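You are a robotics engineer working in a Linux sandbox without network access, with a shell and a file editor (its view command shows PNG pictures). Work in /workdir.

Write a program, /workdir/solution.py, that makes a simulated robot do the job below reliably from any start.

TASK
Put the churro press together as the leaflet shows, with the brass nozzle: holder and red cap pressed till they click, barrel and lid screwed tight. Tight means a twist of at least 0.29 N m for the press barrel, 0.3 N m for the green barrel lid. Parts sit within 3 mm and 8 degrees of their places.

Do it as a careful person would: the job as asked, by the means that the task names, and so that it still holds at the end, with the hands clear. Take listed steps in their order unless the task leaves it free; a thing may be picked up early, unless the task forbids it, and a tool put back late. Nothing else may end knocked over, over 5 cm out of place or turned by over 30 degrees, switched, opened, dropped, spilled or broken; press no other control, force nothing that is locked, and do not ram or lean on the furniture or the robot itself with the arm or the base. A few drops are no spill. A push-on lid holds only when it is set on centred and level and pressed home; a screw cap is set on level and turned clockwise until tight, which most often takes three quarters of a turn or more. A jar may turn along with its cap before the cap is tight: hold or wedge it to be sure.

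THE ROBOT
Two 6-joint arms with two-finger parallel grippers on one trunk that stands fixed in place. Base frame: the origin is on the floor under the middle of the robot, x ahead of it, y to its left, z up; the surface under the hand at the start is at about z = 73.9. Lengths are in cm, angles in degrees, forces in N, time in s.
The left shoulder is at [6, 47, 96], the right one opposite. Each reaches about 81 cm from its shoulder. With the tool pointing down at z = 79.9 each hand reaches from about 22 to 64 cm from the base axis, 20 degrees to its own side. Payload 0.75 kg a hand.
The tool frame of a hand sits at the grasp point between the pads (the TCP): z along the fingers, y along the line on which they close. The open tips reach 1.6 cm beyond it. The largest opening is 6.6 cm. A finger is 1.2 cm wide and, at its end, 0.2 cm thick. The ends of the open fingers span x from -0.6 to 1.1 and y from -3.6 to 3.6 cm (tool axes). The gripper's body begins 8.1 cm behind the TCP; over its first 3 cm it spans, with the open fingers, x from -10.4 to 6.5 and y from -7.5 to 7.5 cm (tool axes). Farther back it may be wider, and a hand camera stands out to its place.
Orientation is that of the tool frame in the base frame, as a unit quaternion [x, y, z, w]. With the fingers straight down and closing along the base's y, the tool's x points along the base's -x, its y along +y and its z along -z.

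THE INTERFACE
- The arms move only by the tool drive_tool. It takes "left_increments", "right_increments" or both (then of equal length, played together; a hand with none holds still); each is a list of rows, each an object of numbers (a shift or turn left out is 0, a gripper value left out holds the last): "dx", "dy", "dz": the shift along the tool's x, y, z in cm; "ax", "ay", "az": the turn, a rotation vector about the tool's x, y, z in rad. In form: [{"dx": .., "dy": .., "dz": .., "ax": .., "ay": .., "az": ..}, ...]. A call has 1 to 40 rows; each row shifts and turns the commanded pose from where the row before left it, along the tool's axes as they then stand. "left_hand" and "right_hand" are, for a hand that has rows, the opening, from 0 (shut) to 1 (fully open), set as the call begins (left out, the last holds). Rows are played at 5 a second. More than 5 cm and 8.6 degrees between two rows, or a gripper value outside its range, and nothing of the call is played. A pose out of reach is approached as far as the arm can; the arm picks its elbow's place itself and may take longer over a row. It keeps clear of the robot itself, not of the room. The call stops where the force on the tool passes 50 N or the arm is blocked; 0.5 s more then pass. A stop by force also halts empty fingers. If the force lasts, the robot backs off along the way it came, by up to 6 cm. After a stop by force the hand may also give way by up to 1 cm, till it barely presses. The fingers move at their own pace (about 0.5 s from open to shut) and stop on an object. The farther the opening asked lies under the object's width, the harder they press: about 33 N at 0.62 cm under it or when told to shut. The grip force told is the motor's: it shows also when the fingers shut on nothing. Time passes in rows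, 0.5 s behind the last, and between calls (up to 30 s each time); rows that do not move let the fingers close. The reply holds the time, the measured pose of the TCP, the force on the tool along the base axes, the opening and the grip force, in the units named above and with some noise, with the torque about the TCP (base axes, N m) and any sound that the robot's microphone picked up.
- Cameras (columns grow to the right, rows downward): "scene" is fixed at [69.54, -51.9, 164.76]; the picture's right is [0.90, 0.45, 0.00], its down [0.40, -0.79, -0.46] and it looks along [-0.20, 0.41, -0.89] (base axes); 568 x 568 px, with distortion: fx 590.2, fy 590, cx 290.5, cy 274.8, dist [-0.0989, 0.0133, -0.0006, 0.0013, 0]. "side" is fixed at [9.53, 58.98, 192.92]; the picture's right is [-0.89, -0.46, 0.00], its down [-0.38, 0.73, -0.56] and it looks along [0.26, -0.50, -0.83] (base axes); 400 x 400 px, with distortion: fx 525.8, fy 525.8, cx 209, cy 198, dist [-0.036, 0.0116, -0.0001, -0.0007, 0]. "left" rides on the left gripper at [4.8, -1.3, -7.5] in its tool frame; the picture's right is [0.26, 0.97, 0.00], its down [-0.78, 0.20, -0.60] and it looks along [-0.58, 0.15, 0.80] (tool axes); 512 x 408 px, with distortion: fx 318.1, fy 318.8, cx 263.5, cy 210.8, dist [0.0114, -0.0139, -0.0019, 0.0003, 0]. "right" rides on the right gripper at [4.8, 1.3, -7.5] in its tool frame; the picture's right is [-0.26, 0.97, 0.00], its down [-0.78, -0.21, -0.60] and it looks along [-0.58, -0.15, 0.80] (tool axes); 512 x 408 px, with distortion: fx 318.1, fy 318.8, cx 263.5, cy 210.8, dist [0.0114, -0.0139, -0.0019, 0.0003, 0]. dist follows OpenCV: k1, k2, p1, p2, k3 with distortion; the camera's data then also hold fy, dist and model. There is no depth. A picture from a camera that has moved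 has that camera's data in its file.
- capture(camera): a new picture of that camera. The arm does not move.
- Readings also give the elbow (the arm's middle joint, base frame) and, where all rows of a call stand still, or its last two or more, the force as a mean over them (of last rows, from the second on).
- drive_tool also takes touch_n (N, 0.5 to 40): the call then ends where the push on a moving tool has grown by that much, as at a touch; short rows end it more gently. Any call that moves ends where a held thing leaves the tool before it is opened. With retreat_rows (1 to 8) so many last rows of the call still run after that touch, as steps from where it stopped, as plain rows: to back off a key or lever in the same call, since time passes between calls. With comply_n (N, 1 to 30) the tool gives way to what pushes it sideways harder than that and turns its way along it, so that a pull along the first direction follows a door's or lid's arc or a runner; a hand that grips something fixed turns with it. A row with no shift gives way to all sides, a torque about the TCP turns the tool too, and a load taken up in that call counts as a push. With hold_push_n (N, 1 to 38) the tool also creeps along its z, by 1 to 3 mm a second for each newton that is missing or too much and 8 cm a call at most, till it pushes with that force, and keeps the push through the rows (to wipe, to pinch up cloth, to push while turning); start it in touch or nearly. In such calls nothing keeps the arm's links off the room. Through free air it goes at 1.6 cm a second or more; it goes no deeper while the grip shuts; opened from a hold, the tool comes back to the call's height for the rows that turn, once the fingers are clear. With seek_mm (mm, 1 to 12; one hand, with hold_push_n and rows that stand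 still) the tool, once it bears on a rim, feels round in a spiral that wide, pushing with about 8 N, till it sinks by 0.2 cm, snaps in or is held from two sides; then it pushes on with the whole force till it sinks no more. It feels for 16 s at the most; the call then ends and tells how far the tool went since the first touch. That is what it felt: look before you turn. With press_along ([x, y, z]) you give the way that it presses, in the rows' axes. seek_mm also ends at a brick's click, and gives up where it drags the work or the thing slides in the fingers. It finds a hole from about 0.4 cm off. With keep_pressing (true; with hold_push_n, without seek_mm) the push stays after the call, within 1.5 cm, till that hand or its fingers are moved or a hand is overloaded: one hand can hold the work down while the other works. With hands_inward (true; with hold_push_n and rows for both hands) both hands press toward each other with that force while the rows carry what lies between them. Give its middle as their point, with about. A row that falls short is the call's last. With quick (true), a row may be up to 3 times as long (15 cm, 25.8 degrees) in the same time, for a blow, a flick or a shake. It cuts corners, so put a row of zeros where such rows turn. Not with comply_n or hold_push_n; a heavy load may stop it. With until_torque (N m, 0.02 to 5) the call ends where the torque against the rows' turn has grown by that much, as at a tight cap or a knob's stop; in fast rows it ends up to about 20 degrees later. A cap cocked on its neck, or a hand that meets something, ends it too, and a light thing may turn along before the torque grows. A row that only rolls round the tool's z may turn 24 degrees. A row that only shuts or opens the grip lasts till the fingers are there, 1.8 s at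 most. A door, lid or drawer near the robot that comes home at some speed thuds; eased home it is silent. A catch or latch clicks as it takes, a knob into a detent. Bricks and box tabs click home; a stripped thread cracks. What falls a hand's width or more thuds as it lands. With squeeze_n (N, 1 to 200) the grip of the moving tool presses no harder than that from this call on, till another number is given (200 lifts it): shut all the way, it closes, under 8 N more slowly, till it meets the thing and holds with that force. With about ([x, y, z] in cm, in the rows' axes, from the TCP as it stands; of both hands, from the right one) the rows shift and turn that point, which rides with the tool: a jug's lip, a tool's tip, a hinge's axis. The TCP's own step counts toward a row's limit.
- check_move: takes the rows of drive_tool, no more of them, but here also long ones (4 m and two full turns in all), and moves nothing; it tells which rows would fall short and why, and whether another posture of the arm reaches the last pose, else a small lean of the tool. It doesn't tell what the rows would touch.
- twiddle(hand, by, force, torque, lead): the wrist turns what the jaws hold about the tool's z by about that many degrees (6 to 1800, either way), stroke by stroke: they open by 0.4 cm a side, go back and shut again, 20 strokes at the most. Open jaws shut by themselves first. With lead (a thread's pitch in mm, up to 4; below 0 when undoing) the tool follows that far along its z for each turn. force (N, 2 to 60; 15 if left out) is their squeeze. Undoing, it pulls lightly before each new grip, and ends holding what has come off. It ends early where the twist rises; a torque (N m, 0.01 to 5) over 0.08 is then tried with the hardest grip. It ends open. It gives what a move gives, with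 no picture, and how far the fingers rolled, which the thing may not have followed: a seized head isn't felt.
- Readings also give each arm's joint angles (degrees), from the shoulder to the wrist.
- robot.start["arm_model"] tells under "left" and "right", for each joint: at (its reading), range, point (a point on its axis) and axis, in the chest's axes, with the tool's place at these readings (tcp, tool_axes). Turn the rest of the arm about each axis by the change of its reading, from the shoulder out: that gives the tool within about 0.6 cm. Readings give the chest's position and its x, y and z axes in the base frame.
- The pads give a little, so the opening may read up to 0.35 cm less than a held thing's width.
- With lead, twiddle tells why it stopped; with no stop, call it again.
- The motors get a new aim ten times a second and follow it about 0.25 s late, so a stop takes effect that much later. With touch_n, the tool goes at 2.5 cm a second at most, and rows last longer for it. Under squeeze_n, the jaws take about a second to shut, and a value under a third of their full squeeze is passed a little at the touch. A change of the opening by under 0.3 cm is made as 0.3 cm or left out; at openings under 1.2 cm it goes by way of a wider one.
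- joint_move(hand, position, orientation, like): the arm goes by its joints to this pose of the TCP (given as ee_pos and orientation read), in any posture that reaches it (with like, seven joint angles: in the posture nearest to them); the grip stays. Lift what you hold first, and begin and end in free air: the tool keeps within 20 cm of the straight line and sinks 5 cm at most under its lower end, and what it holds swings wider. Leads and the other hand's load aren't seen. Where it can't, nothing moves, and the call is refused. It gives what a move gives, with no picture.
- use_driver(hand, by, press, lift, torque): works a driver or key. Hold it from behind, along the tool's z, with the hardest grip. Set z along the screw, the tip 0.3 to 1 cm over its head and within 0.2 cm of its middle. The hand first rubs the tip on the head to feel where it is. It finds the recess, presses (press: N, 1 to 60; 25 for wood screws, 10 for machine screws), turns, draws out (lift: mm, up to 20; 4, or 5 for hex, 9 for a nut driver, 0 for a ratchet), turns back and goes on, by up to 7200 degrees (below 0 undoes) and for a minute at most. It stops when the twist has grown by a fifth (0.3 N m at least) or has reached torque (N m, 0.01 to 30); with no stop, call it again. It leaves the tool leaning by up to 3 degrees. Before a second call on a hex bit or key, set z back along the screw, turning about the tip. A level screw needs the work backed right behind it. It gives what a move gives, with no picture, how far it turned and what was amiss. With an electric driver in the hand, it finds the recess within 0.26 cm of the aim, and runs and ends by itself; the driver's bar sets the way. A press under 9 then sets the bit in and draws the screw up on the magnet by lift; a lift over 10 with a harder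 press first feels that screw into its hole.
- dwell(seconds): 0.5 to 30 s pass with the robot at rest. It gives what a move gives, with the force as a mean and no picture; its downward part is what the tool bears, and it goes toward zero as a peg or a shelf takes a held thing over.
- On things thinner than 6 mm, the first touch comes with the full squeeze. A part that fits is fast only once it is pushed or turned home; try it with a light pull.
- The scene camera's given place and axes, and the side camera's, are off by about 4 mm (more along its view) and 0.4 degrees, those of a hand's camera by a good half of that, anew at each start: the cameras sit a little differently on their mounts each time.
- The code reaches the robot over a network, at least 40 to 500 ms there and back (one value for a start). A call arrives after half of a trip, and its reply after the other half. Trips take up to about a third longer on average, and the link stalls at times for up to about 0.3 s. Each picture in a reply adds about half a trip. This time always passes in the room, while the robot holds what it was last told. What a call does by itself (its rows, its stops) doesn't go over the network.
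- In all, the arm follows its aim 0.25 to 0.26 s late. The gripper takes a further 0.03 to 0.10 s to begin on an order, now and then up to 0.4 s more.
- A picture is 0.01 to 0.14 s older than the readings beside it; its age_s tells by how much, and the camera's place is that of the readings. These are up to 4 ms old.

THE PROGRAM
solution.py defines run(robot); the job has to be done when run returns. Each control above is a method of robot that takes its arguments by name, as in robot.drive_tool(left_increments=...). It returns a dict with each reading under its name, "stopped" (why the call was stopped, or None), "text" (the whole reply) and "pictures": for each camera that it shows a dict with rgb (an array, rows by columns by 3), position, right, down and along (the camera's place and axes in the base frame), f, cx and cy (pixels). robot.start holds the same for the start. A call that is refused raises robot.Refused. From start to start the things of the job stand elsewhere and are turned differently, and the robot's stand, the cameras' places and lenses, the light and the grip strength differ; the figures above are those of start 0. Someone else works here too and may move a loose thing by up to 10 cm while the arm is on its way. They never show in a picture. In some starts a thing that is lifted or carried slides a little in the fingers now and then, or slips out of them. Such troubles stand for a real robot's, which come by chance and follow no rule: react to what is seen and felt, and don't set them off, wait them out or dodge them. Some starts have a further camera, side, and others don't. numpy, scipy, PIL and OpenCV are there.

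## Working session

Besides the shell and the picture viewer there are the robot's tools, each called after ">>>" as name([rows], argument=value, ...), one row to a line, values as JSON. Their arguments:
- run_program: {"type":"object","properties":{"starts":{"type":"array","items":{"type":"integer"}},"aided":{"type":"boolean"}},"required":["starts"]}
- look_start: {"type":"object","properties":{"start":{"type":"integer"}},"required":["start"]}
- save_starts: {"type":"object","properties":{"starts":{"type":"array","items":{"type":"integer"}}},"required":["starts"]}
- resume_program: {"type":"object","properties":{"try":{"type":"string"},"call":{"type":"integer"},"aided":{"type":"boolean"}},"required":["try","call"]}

Start 0 reads:
t: 0.0
left_ee_pos: [34.79, 5.92, 102.27]
left_orientation: [0.003, 1.0, 0.009, -0.008]
left_force: [-0.5, -0.3, -0.6]
left_moment: [0.04, 0.0, -0.03]
left_gripper_width: 6.59
left_grip_force: 0.1
left_joint angles: [54.9, 31.8, 0.0, 50.7, 0.1, 98.8, 54.6]
left_elbow: [18.0, 29.89, 118.41]
right_ee_pos: [42.19, -35.65, 107.5]
right_orientation: [-0.001, 1.0, -0.004, -0.01]
right_force: [0.5, -0.6, 0.3]
right_moment: [-0.04, 0.0, 0.0]
right_gripper_width: 6.59
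right_grip_force: 0.0
right_joint angles: [17.5, 4.8, 0.0, 81.2, 0.0, 95.3, 17.3]
right_elbow: [14.09, -44.5, 125.41]
chest position: [-0.02, -0.0, 95.99]
chest axes: [[1.0, -0.0001, 0.0], [0.0001, 1.0, 0.0], [0.0, 0.0, 1.0]]
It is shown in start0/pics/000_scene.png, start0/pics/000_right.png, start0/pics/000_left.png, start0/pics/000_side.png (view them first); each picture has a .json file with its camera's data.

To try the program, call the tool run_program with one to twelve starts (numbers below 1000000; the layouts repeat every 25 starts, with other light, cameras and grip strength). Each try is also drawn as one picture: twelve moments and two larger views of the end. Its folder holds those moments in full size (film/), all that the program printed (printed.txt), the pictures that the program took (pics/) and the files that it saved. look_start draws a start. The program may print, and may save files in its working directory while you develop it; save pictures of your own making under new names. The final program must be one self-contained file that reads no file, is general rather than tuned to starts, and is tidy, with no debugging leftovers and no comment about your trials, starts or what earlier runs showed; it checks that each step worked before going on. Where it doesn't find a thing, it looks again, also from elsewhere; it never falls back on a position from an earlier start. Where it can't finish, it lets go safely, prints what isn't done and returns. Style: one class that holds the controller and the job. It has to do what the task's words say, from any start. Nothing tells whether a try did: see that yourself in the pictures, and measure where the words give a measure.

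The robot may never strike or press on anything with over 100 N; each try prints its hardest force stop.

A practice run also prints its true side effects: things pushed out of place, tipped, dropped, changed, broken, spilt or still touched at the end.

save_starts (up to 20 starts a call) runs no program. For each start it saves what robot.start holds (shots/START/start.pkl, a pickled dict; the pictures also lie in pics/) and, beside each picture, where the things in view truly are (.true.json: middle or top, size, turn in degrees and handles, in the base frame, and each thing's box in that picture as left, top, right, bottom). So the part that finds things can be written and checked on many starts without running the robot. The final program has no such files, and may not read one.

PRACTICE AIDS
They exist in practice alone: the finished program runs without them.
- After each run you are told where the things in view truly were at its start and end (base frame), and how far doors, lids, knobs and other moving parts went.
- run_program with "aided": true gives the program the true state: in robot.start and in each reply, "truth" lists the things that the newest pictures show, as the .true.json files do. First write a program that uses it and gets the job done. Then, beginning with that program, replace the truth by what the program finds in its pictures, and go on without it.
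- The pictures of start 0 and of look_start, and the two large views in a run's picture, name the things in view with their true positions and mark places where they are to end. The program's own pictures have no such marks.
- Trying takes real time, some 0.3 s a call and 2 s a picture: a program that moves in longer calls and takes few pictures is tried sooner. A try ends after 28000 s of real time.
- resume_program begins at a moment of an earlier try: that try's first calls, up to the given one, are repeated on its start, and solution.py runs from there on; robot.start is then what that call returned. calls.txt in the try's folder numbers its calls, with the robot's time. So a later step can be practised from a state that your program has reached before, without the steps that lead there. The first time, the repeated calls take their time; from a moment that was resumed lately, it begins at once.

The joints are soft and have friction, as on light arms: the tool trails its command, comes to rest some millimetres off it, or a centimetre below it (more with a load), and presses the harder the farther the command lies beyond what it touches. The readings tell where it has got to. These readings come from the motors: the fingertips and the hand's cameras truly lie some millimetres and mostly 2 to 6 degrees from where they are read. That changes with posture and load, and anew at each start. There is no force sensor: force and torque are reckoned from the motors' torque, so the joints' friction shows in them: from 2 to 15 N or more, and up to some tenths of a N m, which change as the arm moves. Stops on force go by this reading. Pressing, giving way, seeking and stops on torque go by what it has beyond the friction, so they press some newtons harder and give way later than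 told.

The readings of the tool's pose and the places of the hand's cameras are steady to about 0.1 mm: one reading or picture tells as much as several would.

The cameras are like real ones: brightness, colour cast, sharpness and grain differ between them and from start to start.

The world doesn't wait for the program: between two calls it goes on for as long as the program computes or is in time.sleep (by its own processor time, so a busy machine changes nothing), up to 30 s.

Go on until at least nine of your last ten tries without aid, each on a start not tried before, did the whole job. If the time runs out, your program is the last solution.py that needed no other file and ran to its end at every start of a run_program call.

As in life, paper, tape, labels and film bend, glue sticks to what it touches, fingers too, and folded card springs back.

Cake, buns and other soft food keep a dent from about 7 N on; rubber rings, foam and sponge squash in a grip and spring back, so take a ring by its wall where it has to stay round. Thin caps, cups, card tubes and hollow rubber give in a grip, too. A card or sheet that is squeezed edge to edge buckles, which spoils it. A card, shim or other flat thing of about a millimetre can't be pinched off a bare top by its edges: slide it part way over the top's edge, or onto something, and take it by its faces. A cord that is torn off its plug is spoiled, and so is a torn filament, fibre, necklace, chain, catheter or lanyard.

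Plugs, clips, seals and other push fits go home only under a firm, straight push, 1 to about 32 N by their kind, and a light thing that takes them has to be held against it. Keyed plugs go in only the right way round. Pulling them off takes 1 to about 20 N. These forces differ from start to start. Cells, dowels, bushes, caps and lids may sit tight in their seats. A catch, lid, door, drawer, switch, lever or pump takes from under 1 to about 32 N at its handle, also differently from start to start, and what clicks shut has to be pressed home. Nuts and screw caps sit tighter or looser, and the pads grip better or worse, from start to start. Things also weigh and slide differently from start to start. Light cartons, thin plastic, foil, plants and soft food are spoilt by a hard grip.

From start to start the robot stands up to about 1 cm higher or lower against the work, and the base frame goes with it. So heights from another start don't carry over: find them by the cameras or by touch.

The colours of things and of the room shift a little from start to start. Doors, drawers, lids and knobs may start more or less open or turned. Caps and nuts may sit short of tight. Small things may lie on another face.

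```bash
cd /workdir; ls -laR . | head -50; cat start0/pics/*.json | head -150
```

```text
.:
total 16
drwxr-xr-x  4 agent agent 4096 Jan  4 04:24 .
drwxr-xr-x 22 root  root  4096 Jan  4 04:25 ..
drwxr-xr-x  2 agent agent 4096 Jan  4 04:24 pics
drwxr-xr-x  3 agent agent 4096 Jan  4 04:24 start0

./pics:
total 8
drwxr-xr-x 2 agent agent 4096 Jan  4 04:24 .
drwxr-xr-x 4 agent agent 4096 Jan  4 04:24 ..

./start0:
total 12
drwxr-xr-x 3 agent agent 4096 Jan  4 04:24 .
drwxr-xr-x 4 agent agent 4096 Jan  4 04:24 ..
drwxr-xr-x 2 agent agent 4096 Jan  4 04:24 pics

./start0/pics:
total 1304
drwxr-xr-x 2 agent agent   4096 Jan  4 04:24 .
drwxr-xr-x 3 agent agent   4096 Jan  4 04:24 ..
-rw-r--r-- 1 agent agent    273 Jan  1  1970 000_left.json
-rw-r--r-- 1 agent agent 259418 Jan  1  1970 000_left.png
-rw-r--r-- 1 agent agent    274 Jan  1  1970 000_right.json
-rw-r--r-- 1 agent agent 292238 Jan  1  1970 000_right.png
-rw-r--r-- 1 agent agent    272 Jan  1  1970 000_scene.json
-rw-r--r-- 1 agent agent 456289 Jan  1  1970 000_scene.png
-rw-r--r-- 1 agent agent    274 Jan  1  1970 000_side.json
-rw-r--r-- 1 agent agent 292672 Jan  1  1970 000_side.png
{"position": [30.06, 4.65, 109.78], "right": [-0.2499, 0.968, 0.0212], "down": [0.7855, 0.1897, 0.5891], "along": [0.5662, 0.1638, -0.8078], "f": 318.1, "cx": 263.5, "cy": 210.8, "fy": 318.8, "dist": [0.0114, -0.0139, -0.0019, 0.0003, 0], "model": "radial", "age_s": 0.131}{"position": [37.6, -34.23, 115.1], "right": [0.2543, 0.967, -0.0127], "down": [0.7883, -0.1997, 0.582], "along": [0.5602, -0.1581, -0.8131], "f": 318.1, "cx": 263.5, "cy": 210.8, "fy": 318.8, "dist": [0.0114, -0.0139, -0.0019, 0.0003, 0], "model": "radial", "age_s": 0.104}{"position": [69.54, -51.9, 164.76], "right": [0.8951, 0.446, 0.0], "down": [0.3961, -0.7949, -0.4596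], "along": [-0.205, 0.4114, -0.8881], "f": 590.2, "cx": 290.5, "cy": 274.8, "fy": 590.0, "dist": [-0.0989, 0.0133, -0.0006, 0.0013, 0], "model": "radial", "age_s": 0.127}{"position": [9.53, 58.98, 192.92], "right": [-0.8855, -0.4646, 0.0], "down": [-0.384, 0.7319, -0.5629], "along": [0.2616, -0.4985, -0.8265], "f": 525.8, "cx": 209.0, "cy": 198.0, "fy": 525.8, "dist": [-0.036, 0.0116, -0.0001, -0.0007, 0], "model": "radial", "age_s": 0.113}
```

View /workdir/start0/pics/000_scene.png

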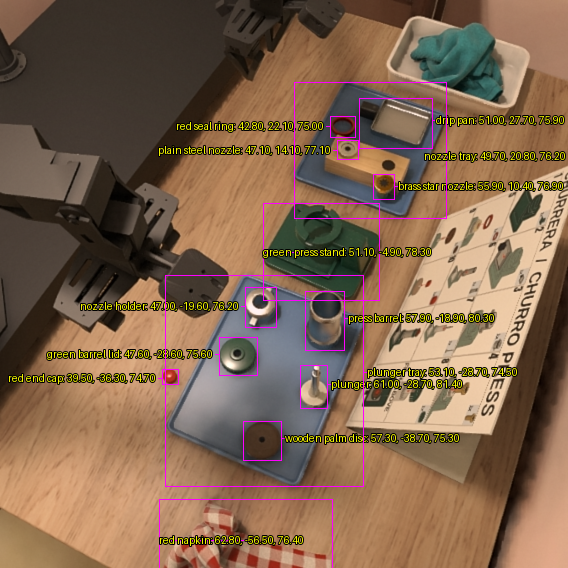

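View /workdir/start0/pics/000_right.png

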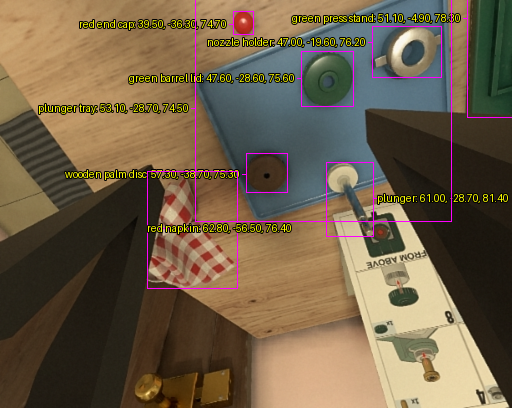

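View /workdir/start0/pics/000_left.png

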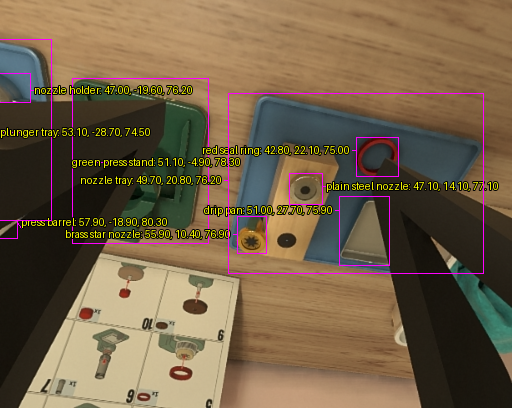

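View /workdir/start0/pics/000_side.png

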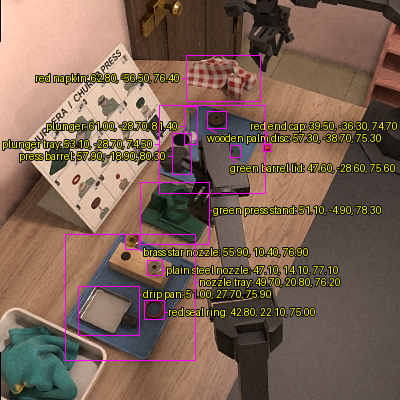

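>>> save_starts(starts=[0,1,2,3,4,5,6,7,8,9,10,11,12,13,14,15,16,17,18,19])

```text
shots/0: start.pkl, pics/000_scene.true.json, pics/000_right.true.json, pics/000_left.true.json, pics/000_side.true.json
shots/1: start.pkl, pics/000_scene.true.json, pics/000_right.true.json, pics/000_left.true.json, pics/000_side.true.json
shots/2: start.pkl, pics/000_scene.true.json, pics/000_right.true.json, pics/000_left.true.json, pics/000_side.true.json
shots/3: start.pkl, pics/000_scene.true.json, pics/000_right.true.json, pics/000_left.true.json, pics/000_side.true.json
shots/4: start.pkl, pics/000_scene.true.json, pics/000_right.true.json, pics/000_left.true.json, pics/000_side.true.json
shots/5: start.pkl, pics/000_scene.true.json, pics/000_right.true.json, pics/000_left.true.json, pics/000_side.true.json
shots/6: start.pkl, pics/000_scene.true.json, pics/000_right.true.json, pics/000_left.true.json, pics/000_side.true.json
shots/7: start.pkl, pics/000_scene.true.json, pics/000_right.true.json, pics/000_left.true.json, pics/000_side.true.json
shots/8: start.pkl, pics/000_scene.true.json, pics/000_right.true.json, pics/000_left.true.json, pics/000_side.true.json
shots/9: start.pkl, pics/000_scene.true.json, pics/000_right.true.json, pics/000_left.true.json, pics/000_side.true.json
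shots/10: start.pkl, pics/000_scene.true.json, pics/000_right.true.json, pics/000_left.true.json, pics/000_side.true.json
shots/11: start.pkl, pics/000_scene.true.json, pics/000_right.true.json, pics/000_left.true.json, pics/000_side.true.json
shots/12: start.pkl, pics/000_scene.true.json, pics/000_right.true.json, pics/000_left.true.json, pics/000_side.true.json
shots/13: start.pkl, pics/000_scene.true.json, pics/000_right.true.json, pics/000_left.true.json, pics/000_side.true.json
shots/14: start.pkl, pics/000_scene.true.json, pics/000_right.true.json, pics/000_left.true.json, pics/000_side.true.json
shots/15: start.pkl, pics/000_scene.true.json, pics/000_right.true.json, pics/000_left.true.json, pics/000_side.true.json
shots/16: start.pkl, pics/000_scene.true.json, pics/000_right.true.json, pics/000_left.true.json, pics/000_side.true.json
shots/17: start.pkl, pics/000_scene.true.json, pics/000_right.true.json, pics/000_left.true.json, pics/000_side.true.json
shots/18: start.pkl, pics/000_scene.true.json, pics/000_right.true.json, pics/000_left.true.json, pics/000_side.true.json
shots/19: start.pkl, pics/000_scene.true.json, pics/000_right.true.json, pics/000_left.true.json, pics/000_side.true.json
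```

```bash
cd /workdir; ls -R shots | head -40; cat shots/0/pics/*scene.true.json; nproc; free -g; python3 -c "import cv2, numpy, scipy; print(cv2.__version__, numpy.__version__, scipy.__version__)"; pip list 2>/dev/null
```

```text
shots:
0
1
10
11
12
13
14
15
16
17
18
19
2
3
4
5
6
7
8
9

shots/0:
pics
start.pkl

shots/0/pics:
000_left.json
000_left.png
000_left.true.json
000_right.json
000_right.png
000_right.true.json
000_scene.json
000_scene.png
000_scene.true.json
000_side.json
000_side.png
000_side.true.json

{"time_s": 0.0, "things": [{"name": "green press stand", "centre": [51.1, -4.9, 78.3], "size": [14.0, 17.0, 8.7], "yaw": -89.0, "tilt": 0, "foot_top_z": [73.9, 82.6], "box": [263, 203, 379, 300]}, {"name": "drip pan", "centre": [51.0, 27.7, 75.9], "size": [9.0, 13.6, 2.8], "yaw": -87.0, "tilt": 0, "foot_top_z": [74.5, 77.3], "box": [359, 98, 432, 148]}, {"name": "brass star nozzle", "centre": [55.9, 10.4, 76.9], "size": [3.6, 3.6, 4.7], "yaw": -100.0, "tilt": 6, "foot_top_z": [74.4, 79.5], "box": [373, 174, 394, 199]}, {"name": "red seal ring", "centre": [42.8, 22.1, 75.0], "size": [4.7, 4.7, 0.9], "yaw": -87.0, "tilt": 0, "foot_top_z": [74.5, 75.4], "box": [330, 116, 355, 137]}, {"name": "plunger", "centre": [61.0, -28.7, 81.4], "size": [4.1, 4.1, 13.7], "yaw": -77.0, "tilt": 0, "foot_top_z": [74.5, 88.2], "box": [300, 365, 327, 408]}, {"name": "wooden palm disc", "centre": [57.3, -38.7, 75.3], "size": [5.6, 5.6, 1.6], "yaw": -110.0, "tilt": 0, "foot_top_z": [74.5, 76.1], "box": [243, 421, 281, 460]}, {"name": "nozzle holder", "centre": [47.0, -19.6, 76.2], "size": [7.2, 4.8, 3.4], "yaw": -86.0, "tilt": 0, "foot_top_z": [74.5, 77.9], "box": [245, 287, 276, 327]}, {"name": "press barrel", "centre": [57.9, -18.9, 80.3], "size": [5.7, 5.7, 11.5], "yaw": -86.0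, "tilt": 0, "foot_top_z": [74.5, 86.0], "box": [305, 291, 344, 350]}, {"name": "green barrel lid", "centre": [47.6, -28.6, 75.6], "size": [5.8, 5.8, 2.1], "yaw": -86.0, "tilt": 0, "foot_top_z": [74.5, 76.6], "box": [219, 337, 257, 375]}, {"name": "red end cap", "centre": [39.5, -36.3, 74.7], "size": [2.2, 2.2, 1.6], "yaw": -8.0, "tilt": 0, "foot_top_z": [73.9, 75.5], "box": [162, 369, 178, 384]}, {"name": "plain steel nozzle", "centre": [47.1, 14.1, 77.1], "size": [3.6, 3.6, 4.7], "yaw": -87.0, "tilt": 0, "foot_top_z": [74.7, 79.4], "box": [337, 140, 358, 159]}, {"name": "nozzle tray", "centre": [49.7, 20.8, 76.2], "size": [27.0, 22.0, 4.6], "yaw": -87.0, "tilt": 0, "foot_top_z": [73.9, 78.5], "box": [294, 82, 446, 218]}, {"name": "plunger tray", "centre": [53.1, -28.7, 74.5], "size": [29.0, 22.0, 1.2], "yaw": -86.0, "tilt": 0, "foot_top_z": [73.9, 75.1], "box": [165, 275, 363, 486]}, {"name": "red napkin", "centre": [62.8, -56.5, 76.4], "corners": [[74.4, -61.3, 74.0], [73.3, -48.4, 74.0], [54.4, -49.7, 74.9], [53.8, -62.2, 75.3]], "top_z": 81.9, "own_corners": [[54.2, -50.7, 74.0], [55.4, -61.0, 74.0], [63.2, -66.1, 71.8], [73.3, -48.4, 74.0]], "lies_open": 0.29, "box": [159, 499, 332, 577]}]}2
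               total        used        free      shared  buff/cache   available
Mem:               3           0           3           0           0           3
Swap:              0           0           0
4.12.0 2.3.5 1.16.1
```

```bash
cd /workdir; python3 -c "
import pickle
d=pickle.load(open('shots/0/start.pkl','rb'))
for k,v in d.items():
    if k=='pictures':
        for c,p in v.items(): print(c,{a:(b.shape if hasattr(b,'shape') else b) for a,b in p.items()})
    else: print(k,v)
"
python3 - <<'E'
import cv2,numpy as np
for g in range(2):
    ims=[cv2.imread(f'/workdir/shots/{i}/pics/000_scene.png') for i in range(g*9,g*9+9)]
    cv2.imwrite(f'/workdir/pics/m{g}.png',np.vstack([np.hstack(ims[r*3:r*3+3]) for r in range(3)]))
E
```

```text
stopped None
text t: 0.0
left_ee_pos: [34.79, 5.92, 102.27]
left_orientation: [0.003, 1.0, 0.009, -0.008]
left_force: [-0.5, -0.3, -0.6]
left_moment: [0.04, 0.0, -0.03]
left_gripper_width: 6.59
left_grip_force: 0.1
left_joint angles: [54.9, 31.8, 0.0, 50.7, 0.1, 98.8, 54.6]
left_elbow: [18.0, 29.89, 118.41]
right_ee_pos: [42.19, -35.65, 107.5]
right_orientation: [-0.001, 1.0, -0.004, -0.01]
right_force: [0.5, -0.6, 0.3]
right_moment: [-0.04, 0.0, 0.0]
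right_gripper_width: 6.59
right_grip_force: 0.0
right_joint angles: [17.5, 4.8, 0.0, 81.2, 0.0, 95.3, 17.3]
right_elbow: [14.09, -44.5, 125.41]
chest position: [-0.02, -0.0, 95.99]
chest axes: [[1.0, -0.0001, 0.0], [0.0001, 1.0, 0.0], [0.0, 0.0, 1.0]]
t 0.0
left_ee_pos [34.79, 5.92, 102.27]
left_orientation [0.003, 1.0, 0.009, -0.008]
left_force [-0.5, -0.3, -0.6]
left_moment [0.04, 0.0, -0.03]
left_gripper_width 6.59
left_grip_force 0.1
left_joint angles [54.9, 31.8, 0.0, 50.7, 0.1, 98.8, 54.6]
left_elbow [18.0, 29.89, 118.41]
right_ee_pos [42.19, -35.65, 107.5]
right_orientation [-0.001, 1.0, -0.004, -0.01]
right_force [0.5, -0.6, 0.3]
right_moment [-0.04, 0.0, 0.0]
right_gripper_width 6.59
right_grip_force 0.0
right_joint angles [17.5, 4.8, 0.0, 81.2, 0.0, 95.3, 17.3]
right_elbow [14.09, -44.5, 125.41]
chest position [-0.02, -0.0, 95.99]
chest axes [[1.0, -0.0001, 0.0], [0.0001, 1.0, 0.0], [0.0, 0.0, 1.0]]
scene {'position': (3,), 'right': (3,), 'down': (3,), 'along': (3,), 'f': 590.2, 'cx': 290.5, 'cy': 274.8, 'fy': 590.0, 'dist': (5,), 'model': 'radial', 'age_s': 0.127, 'rgb': (568, 568, 3)}
right {'position': (3,), 'right': (3,), 'down': (3,), 'along': (3,), 'f': 318.1, 'cx': 263.5, 'cy': 210.8, 'fy': 318.8, 'dist': (5,), 'model': 'radial', 'age_s': 0.104, 'rgb': (408, 512, 3)}
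left {'position': (3,), 'right': (3,), 'down': (3,), 'along': (3,), 'f': 318.1, 'cx': 263.5, 'cy': 210.8, 'fy': 318.8, 'dist': (5,), 'model': 'radial', 'age_s': 0.131, 'rgb': (408, 512, 3)}
side {'position': (3,), 'right': (3,), 'down': (3,), 'along': (3,), 'f': 525.8, 'cx': 209.0, 'cy': 198.0, 'fy': 525.8, 'dist': (5,), 'model': 'radial', 'age_s': 0.113, 'rgb': (400, 400, 3)}
arm_model {'left': {'at': [54.94, 31.81, 0.0, 50.74, 0.13, 98.83, 54.58], 'range': [[-175.0, 175.0], [-104.0, 70.0], [0.0, 0.0], [2.0, 178.0], [-175.0, 175.0], [-105.0, 126.0], [-175.0, 175.0]], 'point': [[6.0, 47.0, -4.81], [6.0, 47.0, 0.0], [6.0, 47.0, 0.0], [17.99, 29.91, 22.35], [29.38, 13.68, 24.95], [35.08, 5.56, 26.25], [34.91, 5.75, 15.77]], 'axis': [[0.0, 0.0, -1.0], [0.8186, 0.5744, 0.0], [0.0, 0.0, 0.0], [0.8186, 0.5744, 0.0], [-0.5695, 0.8117, -0.1297], [0.8188, 0.5741, -0.0023], [0.0157, -0.0184, 0.9997]], 'slides': [False, False, False, False, False, False, False], 'tcp': [34.77, 5.93, 6.28], 'tool_axes': [[-0.9999, 0.0058, 0.015], [0.0061, 0.9998, 0.0183], [-0.0149, 0.0184, -0.9997]]}, 'right': {'at': [17.48, 4.84, 0.0, 81.21, -0.04, 95.29, 17.33], 'range': [[-175.0, 175.0], [-104.0, 70.0], [0.0, 0.0], [2.0, 178.0], [-175.0, 175.0], [-105.0, 126.0], [-175.0, 175.0]], 'point': [[6.0, -47.0, -4.8], [6.0, -47.0, 0.0], [6.0, -47.0, 0.0], [14.08, -44.46, 29.39], [33.11, -38.46, 30.77], [42.62, -35.47, 31.45], [42.39, -35.55, 20.98]], 'axis': [[0.0, 0.0, 1.0], [-0.3003, 0.9538, 0.0], [0.0, 0.0, 0.0], [-0.3003, 0.9538, 0.0], [0.9516, 0.2996, 0.0688], [-0.3003, 0.9539, -0.0008], [-0.0221, -0.0078, -0.9997]], 'slides': [False, False, False, False, False, False, False], 'tcp': [42.19, -35.62, 11.49], 'tool_axes': [[-0.9998, -0.0017, 0.0213], [-0.0019, 1.0, -0.0077], [-0.0213, -0.0078, -0.9997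]]}}
```

View /workdir/pics/m0.png

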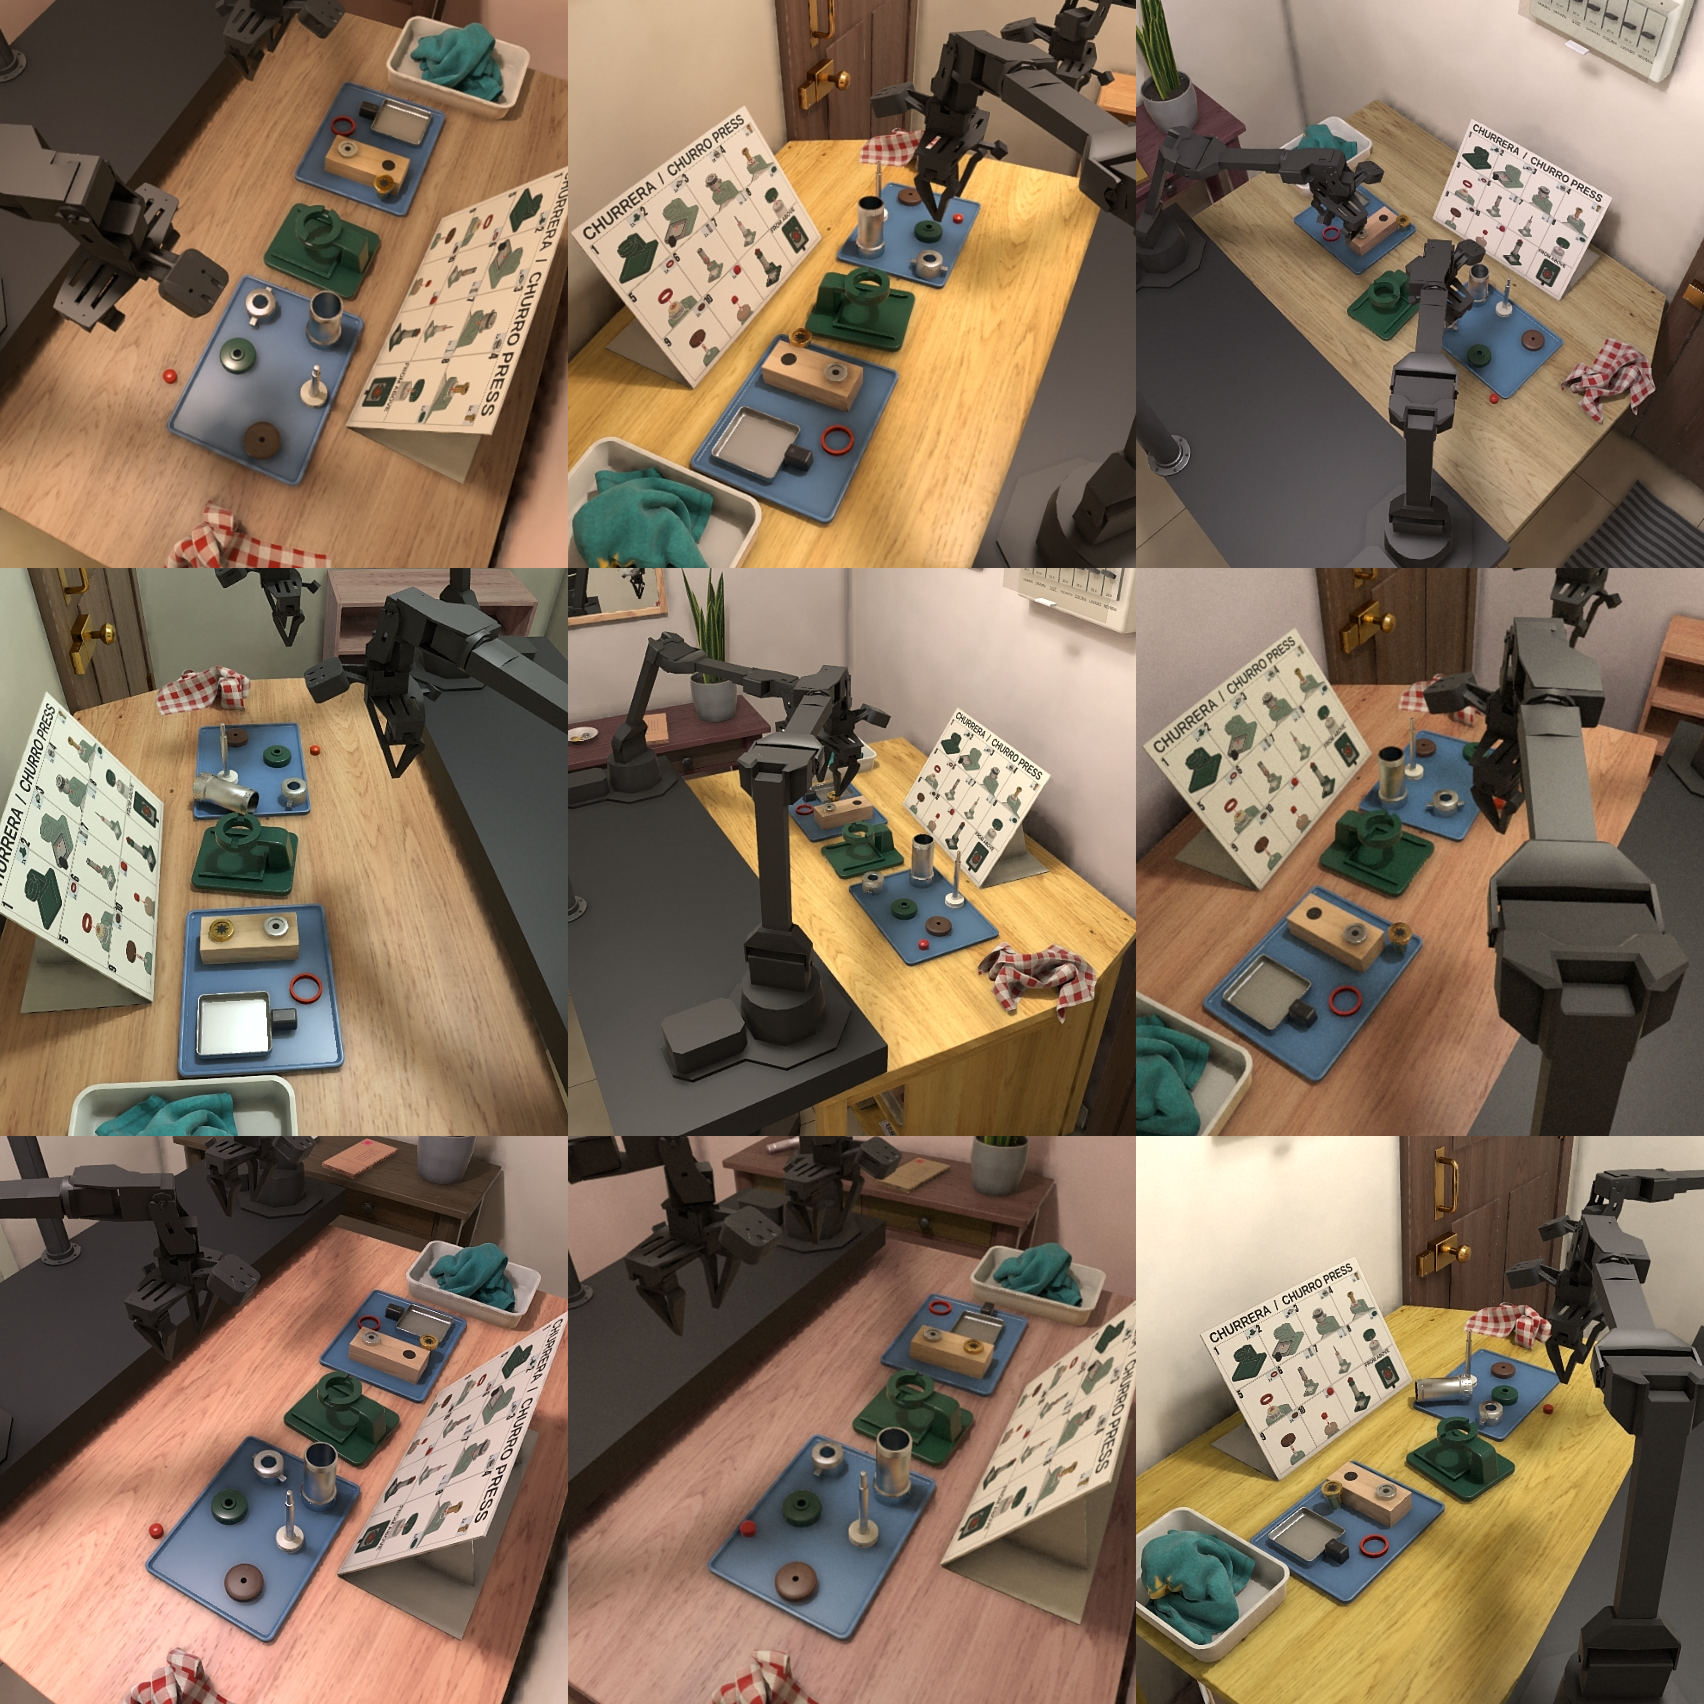

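>>> save_starts(starts=[20,21,22,23,24,25,26,27,28,29,30,31,32,33,34,35,36,37,38,39])

```text
shots/20: start.pkl, pics/000_scene.true.json, pics/000_right.true.json, pics/000_left.true.json, pics/000_side.true.json
shots/21: start.pkl, pics/000_scene.true.json, pics/000_right.true.json, pics/000_left.true.json, pics/000_side.true.json
shots/22: start.pkl, pics/000_scene.true.json, pics/000_right.true.json, pics/000_left.true.json, pics/000_side.true.json
shots/23: start.pkl, pics/000_scene.true.json, pics/000_right.true.json, pics/000_left.true.json, pics/000_side.true.json
shots/24: start.pkl, pics/000_scene.true.json, pics/000_right.true.json, pics/000_left.true.json, pics/000_side.true.json
shots/25: start.pkl, pics/000_scene.true.json, pics/000_right.true.json, pics/000_left.true.json, pics/000_side.true.json
shots/26: start.pkl, pics/000_scene.true.json, pics/000_right.true.json, pics/000_left.true.json, pics/000_side.true.json
shots/27: start.pkl, pics/000_scene.true.json, pics/000_right.true.json, pics/000_left.true.json, pics/000_side.true.json
shots/28: start.pkl, pics/000_scene.true.json, pics/000_right.true.json, pics/000_left.true.json, pics/000_side.true.json
shots/29: start.pkl, pics/000_scene.true.json, pics/000_right.true.json, pics/000_left.true.json, pics/000_side.true.json
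shots/30: start.pkl, pics/000_scene.true.json, pics/000_right.true.json, pics/000_left.true.json, pics/000_side.true.json
shots/31: start.pkl, pics/000_scene.true.json, pics/000_right.true.json, pics/000_left.true.json, pics/000_side.true.json
shots/32: start.pkl, pics/000_scene.true.json, pics/000_right.true.json, pics/000_left.true.json, pics/000_side.true.json
shots/33: start.pkl, pics/000_scene.true.json, pics/000_right.true.json, pics/000_left.true.json, pics/000_side.true.json
shots/34: start.pkl, pics/000_scene.true.json, pics/000_right.true.json, pics/000_left.true.json, pics/000_side.true.json
shots/35: start.pkl, pics/000_scene.true.json, pics/000_right.true.json, pics/000_left.true.json, pics/000_side.true.json
shots/36: start.pkl, pics/000_scene.true.json, pics/000_right.true.json, pics/000_left.true.json, pics/000_side.true.json
shots/37: start.pkl, pics/000_scene.true.json, pics/000_right.true.json, pics/000_left.true.json, pics/000_side.true.json
shots/38: start.pkl, pics/000_scene.true.json, pics/000_right.true.json, pics/000_left.true.json, pics/000_side.true.json
shots/39: start.pkl, pics/000_scene.true.json, pics/000_right.true.json, pics/000_left.true.json, pics/000_side.true.json
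```

```bash
cd /workdir; cat > truth.py <<'E'
import json,glob
def truth(i):
    T={}
    for f in sorted(glob.glob(f'/workdir/shots/{i}/pics/*.true.json')):
        for t in json.load(open(f))['things']:
            T.setdefault(t['name'],t)
    return T
E
python3 - <<'E'
from truth import truth
import pickle
names=['green press stand','drip pan','brass star nozzle','red seal ring','plunger','wooden palm disc','nozzle holder','press barrel','green barrel lid','red end cap','plain steel nozzle','nozzle tray','plunger tray']
for n in names[:7]:
    print(n)
    for i in list(range(25))+[25,26,28]:
        t=truth(i).get(n)
        print('  ',i,*( [t['centre'],t['size'] if i==0 or t['size']!=truth(0)[n]['size'] else '',t['yaw'],t['tilt'],t['foot_top_z'],{k:v for k,v in t.items() if k not in('name','centre','size','yaw','tilt','foot_top_z','box')} or ''] if t else ['-']))
E
```

```text
green press stand
   0 [51.1, -4.9, 78.3] [14.0, 17.0, 8.7] -89.0 0 [73.9, 82.6] 
   1 [49.7, 19.0, 78.1]  -78.0 0 [73.8, 82.5] 
   2 [41.2, 2.3, 77.6]  -82.0 0 [73.3, 82.0] 
   3 [55.1, -0.7, 78.6]  78.0 0 [74.3, 83.0] 
   4 [47.6, 0.3, 77.7]  -95.0 0 [73.4, 82.1] 
   5 [55.0, -1.7, 78.7]  -87.0 0 [74.4, 83.1] 
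   6 [52.4, -1.2, 79.2]  -95.0 0 [74.8, 83.5] 
   7 [50.0, 10.4, 78.6]  -92.0 0 [74.2, 82.9] 
   8 [47.8, 3.8, 79.0]  73.0 0 [74.7, 83.4] 
   9 [53.8, -4.7, 78.1]  -85.0 0 [73.8, 82.5] 
   10 [51.3, 0.9, 79.1]  -85.0 0 [74.8, 83.5] 
   11 [52.3, 3.4, 79.3]  -92.0 0 [75.0, 83.7] 
   12 [50.8, 2.5, 78.9]  -87.0 0 [74.5, 83.2] 
   13 [45.8, 3.5, 78.2]  -103.0 0 [73.9, 82.6] 
   14 [50.3, -7.3, 78.7]  -89.0 0 [74.3, 83.0] 
   15 [53.9, -8.2, 78.1]  95.0 0 [73.7, 82.4] 
   16 [56.4, -1.5, 77.5]  -85.0 0 [73.1, 81.8] 
   17 [48.7, 6.1, 79.0]  -84.0 0 [74.7, 83.4] 
   18 [45.2, -0.8, 79.0]  97.0 0 [74.7, 83.4] 
   19 [50.5, 13.7, 78.8]  -90.0 0 [74.4, 83.1] 
   20 [54.6, -0.3, 79.0]  -81.0 0 [74.6, 83.3] 
   21 [54.2, 2.9, 79.2]  -94.0 0 [74.9, 83.6] 
   22 [49.3, 13.4, 79.3]  -81.0 0 [75.0, 83.7] 
   23 [51.8, 6.9, 77.4]  -93.0 0 [73.1, 81.8] 
   24 [51.9, 10.7, 78.0]  -100.0 0 [73.6, 82.3] 
   25 [51.1, -4.9, 78.3]  -89.0 0 [73.9, 82.6] 
   26 [49.7, 19.0, 78.1]  -78.0 0 [73.8, 82.5] 
   28 [55.1, -0.7, 78.6]  78.0 0 [74.3, 83.0] 
drip pan
   0 [51.0, 27.7, 75.9] [9.0, 13.6, 2.8] -87.0 0 [74.5, 77.3] 
   1 [49.1, 49.1, 75.8]  -85.0 0 [74.4, 77.2] 
   2 [53.5, 35.3, 75.3]  -88.0 0 [73.9, 76.7] 
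   3 [56.9, 30.0, 76.3]  -93.0 0 [74.9, 77.7] 
   4 [53.9, 31.6, 75.4]  -94.0 0 [74.0, 76.8] 
   5 [50.9, 30.0, 76.4]  -91.0 0 [75.0, 77.8] 
   6 [52.4, 30.1, 76.8]  -87.0 0 [75.4, 78.2] 
   7 [49.5, 41.6, 76.2]  -176.0 0 [74.8, 77.6] 
   8 [59.1, 34.1, 76.7]  -96.0 0 [75.3, 78.1] 
   9 [54.2, 26.0, 75.8]  -88.0 0 [74.4, 77.2] 
   10 [53.0, 31.7, 76.8]  -98.0 0 [75.4, 78.2] 
   11 [56.0, 35.1, 77.0]  -92.0 0 [75.6, 78.4] 
   12 [51.3, 35.3, 76.5]  -87.0 0 [75.1, 77.9] 
   13 [59.1, 31.5, 75.9]  0.0 0 [74.5, 77.3] 
   14 [50.5, 25.5, 76.3]  -89.0 0 [74.9, 77.7] 
   15 [59.7, 23.3, 75.7]  -98.0 0 [74.3, 77.1] 
   16 [57.9, 30.3, 75.1]  -90.0 0 [73.7, 76.5] 
   17 [49.6, 37.4, 76.7]  -91.0 0 [75.3, 78.1] 
   18 [52.9, 30.1, 76.7]  -86.0 0 [75.3, 78.1] 
   19 [54.6, 43.6, 76.4]  -87.0 0 [75.0, 77.8] 
   20 [52.7, 29.0, 76.6]  -84.0 0 [75.2, 78.0] 
   21 [52.0, 35.7, 76.9]  -90.0 0 [75.5, 78.3] 
   22 [48.7, 44.2, 77.0]  -88.0 0 [75.6, 78.4] 
   23 [52.2, 37.3, 75.1]  -88.0 0 [73.7, 76.5] 
   24 [58.9, 40.2, 75.6]  -98.0 0 [74.2, 77.0] 
   25 [51.0, 27.7, 75.9]  -87.0 0 [74.5, 77.3] 
   26 [49.1, 49.1, 75.8]  -85.0 0 [74.4, 77.2] 
   28 [57.0, 29.9, 76.3]  -93.0 0 [74.9, 77.7] 
brass star nozzle
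   0 [55.9, 10.4, 76.9] [3.6, 3.6, 4.7] -100.0 6 [74.4, 79.5] 
   1 [54.1, 31.9, 76.8]  97.0 6 [74.3, 79.3] 
   2 [60.3, 18.0, 76.3]  53.0 6 [73.7, 78.9] 
   3 [59.7, 16.5, 77.4]  -93.0 0 [75.1, 79.8] 
   4 [52.5, 24.0, 76.3]  173.0 0 [74.0, 78.7] 
   5 [40.5, 13.1, 77.3]  -24.0 0 [75.0, 79.7] 
   6 [58.1, 22.0, 77.8]  -45.0 0 [75.4, 80.1] 
   7 [52.5, 29.6, 77.4]  -87.0 0 [75.0, 79.7] 
   8 [61.6, 25.1, 77.7]  113.0 5 [75.2, 80.3] 
   9 [43.4, 26.8, 76.7]  -34.0 0 [74.4, 79.1] 
   10 [40.1, 20.0, 77.7]  -78.0 0 [75.4, 80.1] 
   11 [43.7, 13.9, 77.3]  87.0 0 [75.0, 79.7] 
   12 [54.6, 13.9, 76.9]  8.0 0 [74.5, 79.2] 
   13 [58.9, 20.9, 77.0]  -90.0 0 [74.7, 79.4] 
   14 [58.4, 14.1, 77.3]  94.0 5 [74.8, 79.9] 
   15 [61.0, 9.7, 76.9]  -98.0 0 [74.5, 79.2] 
   16 [60.0, 22.4, 76.1]  -89.0 0 [73.7, 78.4] 
   17 [54.0, 18.9, 77.6]  -155.0 0 [75.3, 80.0] 
   18 [43.8, 14.9, 77.6]  -170.0 0 [75.3, 80.0] 
   19 [61.8, 26.3, 77.5]  -57.0 5 [74.9, 80.0] 
   20 [61.9, 15.3, 77.6]  18.0 6 [75.1, 80.2] 
   21 [38.0, 17.3, 77.2]  141.0 0 [74.9, 79.6] 
   22 [56.8, 30.6, 78.0]  49.0 6 [75.4, 80.6] 
   23 [60.1, 26.2, 76.2]  -36.0 0 [73.9, 78.6] 
   24 [64.0, 21.9, 76.6]  -44.0 5 [74.1, 79.1] 
   25 [55.9, 10.3, 76.9]  -100.0 6 [74.4, 79.5] 
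   26 [54.1, 31.9, 76.8]  97.0 6 [74.3, 79.3] 
   28 [59.7, 16.5, 77.4]  -93.0 0 [75.1, 79.8] 
red seal ring
   0 [42.8, 22.1, 75.0] [4.7, 4.7, 0.9] -87.0 0 [74.5, 75.4] 
   1 [41.1, 43.3, 74.8]  -85.0 0 [74.4, 75.3] 
   2 [45.2, 29.9, 74.3]  -88.0 0 [73.9, 74.8] 
   3 [48.2, 25.2, 75.3]  -93.0 0 [74.9, 75.8] 
   4 [45.1, 27.1, 74.4]  -94.0 0 [74.0, 74.9] 
   5 [42.4, 25.0, 75.4]  -91.0 0 [75.0, 75.9] 
   6 [44.2, 24.5, 75.9]  -87.0 0 [75.4, 76.3] 
   7 [39.7, 44.1, 75.3]  52.0 0 [74.8, 75.7] 
   8 [50.1, 30.0, 75.7]  -96.0 0 [75.3, 76.2] 
   9 [45.9, 20.6, 74.8]  -88.0 0 [74.4, 75.3] 
   10 [43.9, 27.9, 75.8]  -98.0 0 [75.4, 76.3] 
   11 [47.3, 30.3, 76.0]  -92.0 0 [75.6, 76.5] 
   12 [43.0, 29.8, 75.6]  -87.0 0 [75.1, 76.0] 
   13 [47.9, 37.0, 74.9]  19.0 0 [74.5, 75.4] 
   14 [42.1, 20.3, 75.4]  -89.0 0 [74.9, 75.8] 
   15 [50.5, 19.5, 74.8]  -98.0 0 [74.3, 75.2] 
   16 [49.4, 25.2, 74.2]  -90.0 0 [73.7, 74.6] 
   17 [41.0, 32.4, 75.7]  -91.0 0 [75.3, 76.2] 
   18 [44.8, 24.4, 75.7]  -86.0 0 [75.3, 76.2] 
   19 [46.4, 38.1, 75.5]  -87.0 0 [75.0, 75.9] 
   20 [44.8, 23.0, 75.7]  -84.0 0 [75.2, 76.1] 
   21 [43.5, 30.7, 75.9]  -90.0 0 [75.5, 76.4] 
   22 [40.3, 38.8, 76.0]  -88.0 0 [75.6, 76.5] 
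   23 [43.9, 31.9, 74.1]  -88.0 0 [73.7, 74.6] 
   24 [49.7, 36.4, 74.7]  -98.0 0 [74.2, 75.1] 
   25 [42.8, 22.1, 75.0]  -87.0 0 [74.5, 75.4] 
   26 [41.0, 43.3, 74.8]  -85.0 0 [74.4, 75.3] 
   28 [48.2, 25.2, 75.3]  -93.0 0 [74.9, 75.8] 
plunger
   0 [61.0, -28.7, 81.4] [4.1, 4.1, 13.7] -77.0 0 [74.5, 88.2] 
   1 [59.6, -7.8, 81.2]  -127.0 0 [74.4, 88.1] 
   2 [61.3, -18.6, 80.7]  125.0 0 [73.9, 87.6] 
   3 [57.6, -22.3, 81.7]  91.0 0 [74.9, 88.6] 
   4 [56.1, -25.9, 80.8]  32.0 0 [74.0, 87.7] 
   5 [61.5, -24.4, 81.8]  -84.0 0 [75.0, 88.7] 
   6 [57.9, -26.1, 82.3]  -87.0 0 [75.4, 89.1] 
   7 [54.1, -13.7, 81.7]  -88.0 0 [74.8, 88.5] 
   8 [59.2, -21.9, 82.1]  -95.0 0 [75.3, 89.0] 
   9 [57.6, -30.6, 81.2]  -140.0 0 [74.4, 88.1] 
   10 [55.9, -25.8, 82.2]  46.0 0 [75.4, 89.1] 
   11 [60.1, -19.5, 82.4]  179.0 0 [75.6, 89.3] 
   12 [53.2, -18.6, 82.0]  -170.0 0 [75.1, 88.8] 
   13 [63.3, -22.3, 81.3]  106.0 0 [74.5, 88.2] 
   14 [52.2, -31.8, 81.8]  144.0 0 [74.9, 88.6] 
   15 [55.1, -33.3, 81.2]  18.0 0 [74.3, 88.0] 
   16 [64.0, -24.5, 80.6]  -125.0 0 [73.7, 87.4] 
   17 [56.1, -18.0, 82.1]  -79.0 0 [75.3, 89.0] 
   18 [63.6, -24.4, 82.1]  133.0 0 [75.3, 89.0] 
   19 [62.4, -10.4, 81.9]  -55.0 0 [75.0, 88.7] 
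   20 [58.2, -25.0, 82.1]  -117.0 0 [75.2, 88.9] 
   21 [52.7, -21.6, 82.3]  93.0 0 [75.5, 89.2] 
   22 [54.5, -13.5, 82.4]  -33.0 0 [75.6, 89.3] 
   23 [56.9, -18.1, 80.5]  168.0 0 [73.7, 87.4] 
   24 [56.1, -16.7, 81.1]  -93.0 0 [74.2, 87.9] 
   25 [61.0, -28.7, 81.4]  -77.0 0 [74.5, 88.2] 
   26 [59.6, -7.8, 81.2]  -127.0 0 [74.4, 88.1] 
   28 [57.5, -22.3, 81.7]  91.0 0 [74.9, 88.6] 
wooden palm disc
   0 [57.3, -38.7, 75.3] [5.6, 5.6, 1.6] -110.0 0 [74.5, 76.1] 
   1 [56.2, -17.0, 75.2]  -36.0 0 [74.4, 76.0] 
   2 [59.8, -29.6, 74.7]  -88.0 0 [73.9, 75.5] 
   3 [55.3, -35.6, 75.7]  62.0 0 [74.9, 76.5] 
   4 [47.9, -31.5, 74.8]  179.0 0 [74.0, 75.6] 
   5 [64.0, -32.5, 75.8]  164.0 0 [75.0, 76.6] 
   6 [56.3, -35.6, 76.2]  76.0 0 [75.4, 77.0] 
   7 [50.3, -24.8, 75.6]  -157.0 0 [74.8, 76.4] 
   8 [54.3, -30.1, 76.1]  -131.0 0 [75.3, 76.9] 
   9 [57.2, -42.6, 75.2]  -1.0 0 [74.4, 76.0] 
   10 [50.3, -34.0, 76.2]  165.0 0 [75.4, 77.0] 
   11 [50.8, -29.5, 76.4]  164.0 0 [75.6, 77.2] 
   12 [56.3, -29.3, 75.9]  -46.0 0 [75.1, 76.7] 
   13 [62.8, -31.9, 75.3]  147.0 0 [74.5, 76.1] 
   14 [55.0, -39.6, 75.7]  -89.0 0 [74.9, 76.5] 
   15 [51.8, -42.6, 75.1]  -92.0 0 [74.3, 75.9] 
   16 [62.5, -32.1, 74.5]  -104.0 0 [73.7, 75.3] 
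   17 [56.4, -26.3, 76.1]  -31.0 0 [75.3, 76.9] 
   18 [57.5, -37.3, 76.1]  119.0 0 [75.3, 76.9] 
   19 [60.1, -21.2, 75.8]  -87.0 0 [75.0, 76.6] 
   20 [63.5, -32.8, 76.0]  -46.0 0 [75.2, 76.8] 
   21 [55.2, -30.9, 76.3]  -131.0 0 [75.5, 77.1] 
   22 [58.0, -20.4, 76.4]  -81.0 0 [75.6, 77.2] 
   23 [61.6, -26.0, 74.5]  85.0 0 [73.7, 75.3] 
   24 [53.5, -28.3, 75.0]  -142.0 0 [74.2, 75.8] 
   25 [57.3, -38.7, 75.3]  -110.0 0 [74.5, 76.1] 
   26 [56.2, -16.9, 75.2]  -36.0 0 [74.4, 76.0] 
   28 [55.3, -35.7, 75.7]  62.0 0 [74.9, 76.5] 
nozzle holder
   0 [47.0, -19.6, 76.2] [7.2, 4.8, 3.4] -86.0 0 [74.5, 77.9] 
   1 [43.6, 3.1, 76.1]  6.0 0 [74.4, 77.8] 
   2 [48.1, -11.7, 75.6]  -88.0 0 [73.9, 77.3] 
   3 [45.1, -15.8, 76.6]  -111.0 0 [74.9, 78.3] 
   4 [43.1, -12.6, 75.7]  -131.0 0 [74.0, 77.4] 
   5 [50.5, -18.4, 76.7]  34.0 0 [75.0, 78.4] 
   6 [48.2, -17.6, 77.1]  -10.0 0 [75.4, 78.8] 
   7 [42.8, -5.1, 76.5]  -88.0 0 [74.8, 78.2] 
   8 [49.0, -12.0, 77.0]  -95.0 0 [75.3, 78.7] 
   9 [48.1, -22.4, 76.1]  -87.0 0 [74.4, 77.8] 
   10 [44.9, -12.7, 77.1]  64.0 0 [75.4, 78.8] 
   11 [45.9, -10.0, 77.3]  -11.0 0 [75.6, 79.0] 
   12 [45.1, -10.3, 76.8]  -163.0 0 [75.1, 78.5] 
   13 [49.1, -13.6, 76.2]  -89.0 0 [74.5, 77.9] 
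   14 [41.2, -20.2, 76.6]  -64.0 0 [74.9, 78.3] 
   15 [47.7, -22.8, 76.0]  -94.0 0 [74.3, 77.7] 
   16 [50.8, -17.1, 75.4]  -91.0 0 [73.7, 77.1] 
   17 [45.1, -9.8, 77.0]  89.0 0 [75.3, 78.7] 
   18 [50.7, -19.0, 77.0]  8.0 0 [75.3, 78.7] 
   19 [48.2, -3.5, 76.7]  -87.0 0 [75.0, 78.4] 
   20 [52.6, -16.4, 76.9]  46.0 0 [75.2, 78.6] 
   21 [44.7, -11.0, 77.2]  -90.0 0 [75.5, 78.9] 
   22 [41.8, -3.4, 77.3]  53.0 0 [75.6, 79.0] 
   23 [49.8, -10.7, 75.4]  -8.0 0 [73.7, 77.1] 
   24 [45.6, -7.2, 75.9]  -93.0 0 [74.2, 77.6] 
   25 [47.0, -19.6, 76.2]  -86.0 0 [74.5, 77.9] 
   26 [43.6, 3.1, 76.1]  6.0 0 [74.4, 77.8] 
   28 [45.1, -15.8, 76.6]  -111.0 0 [74.9, 78.3] 
```

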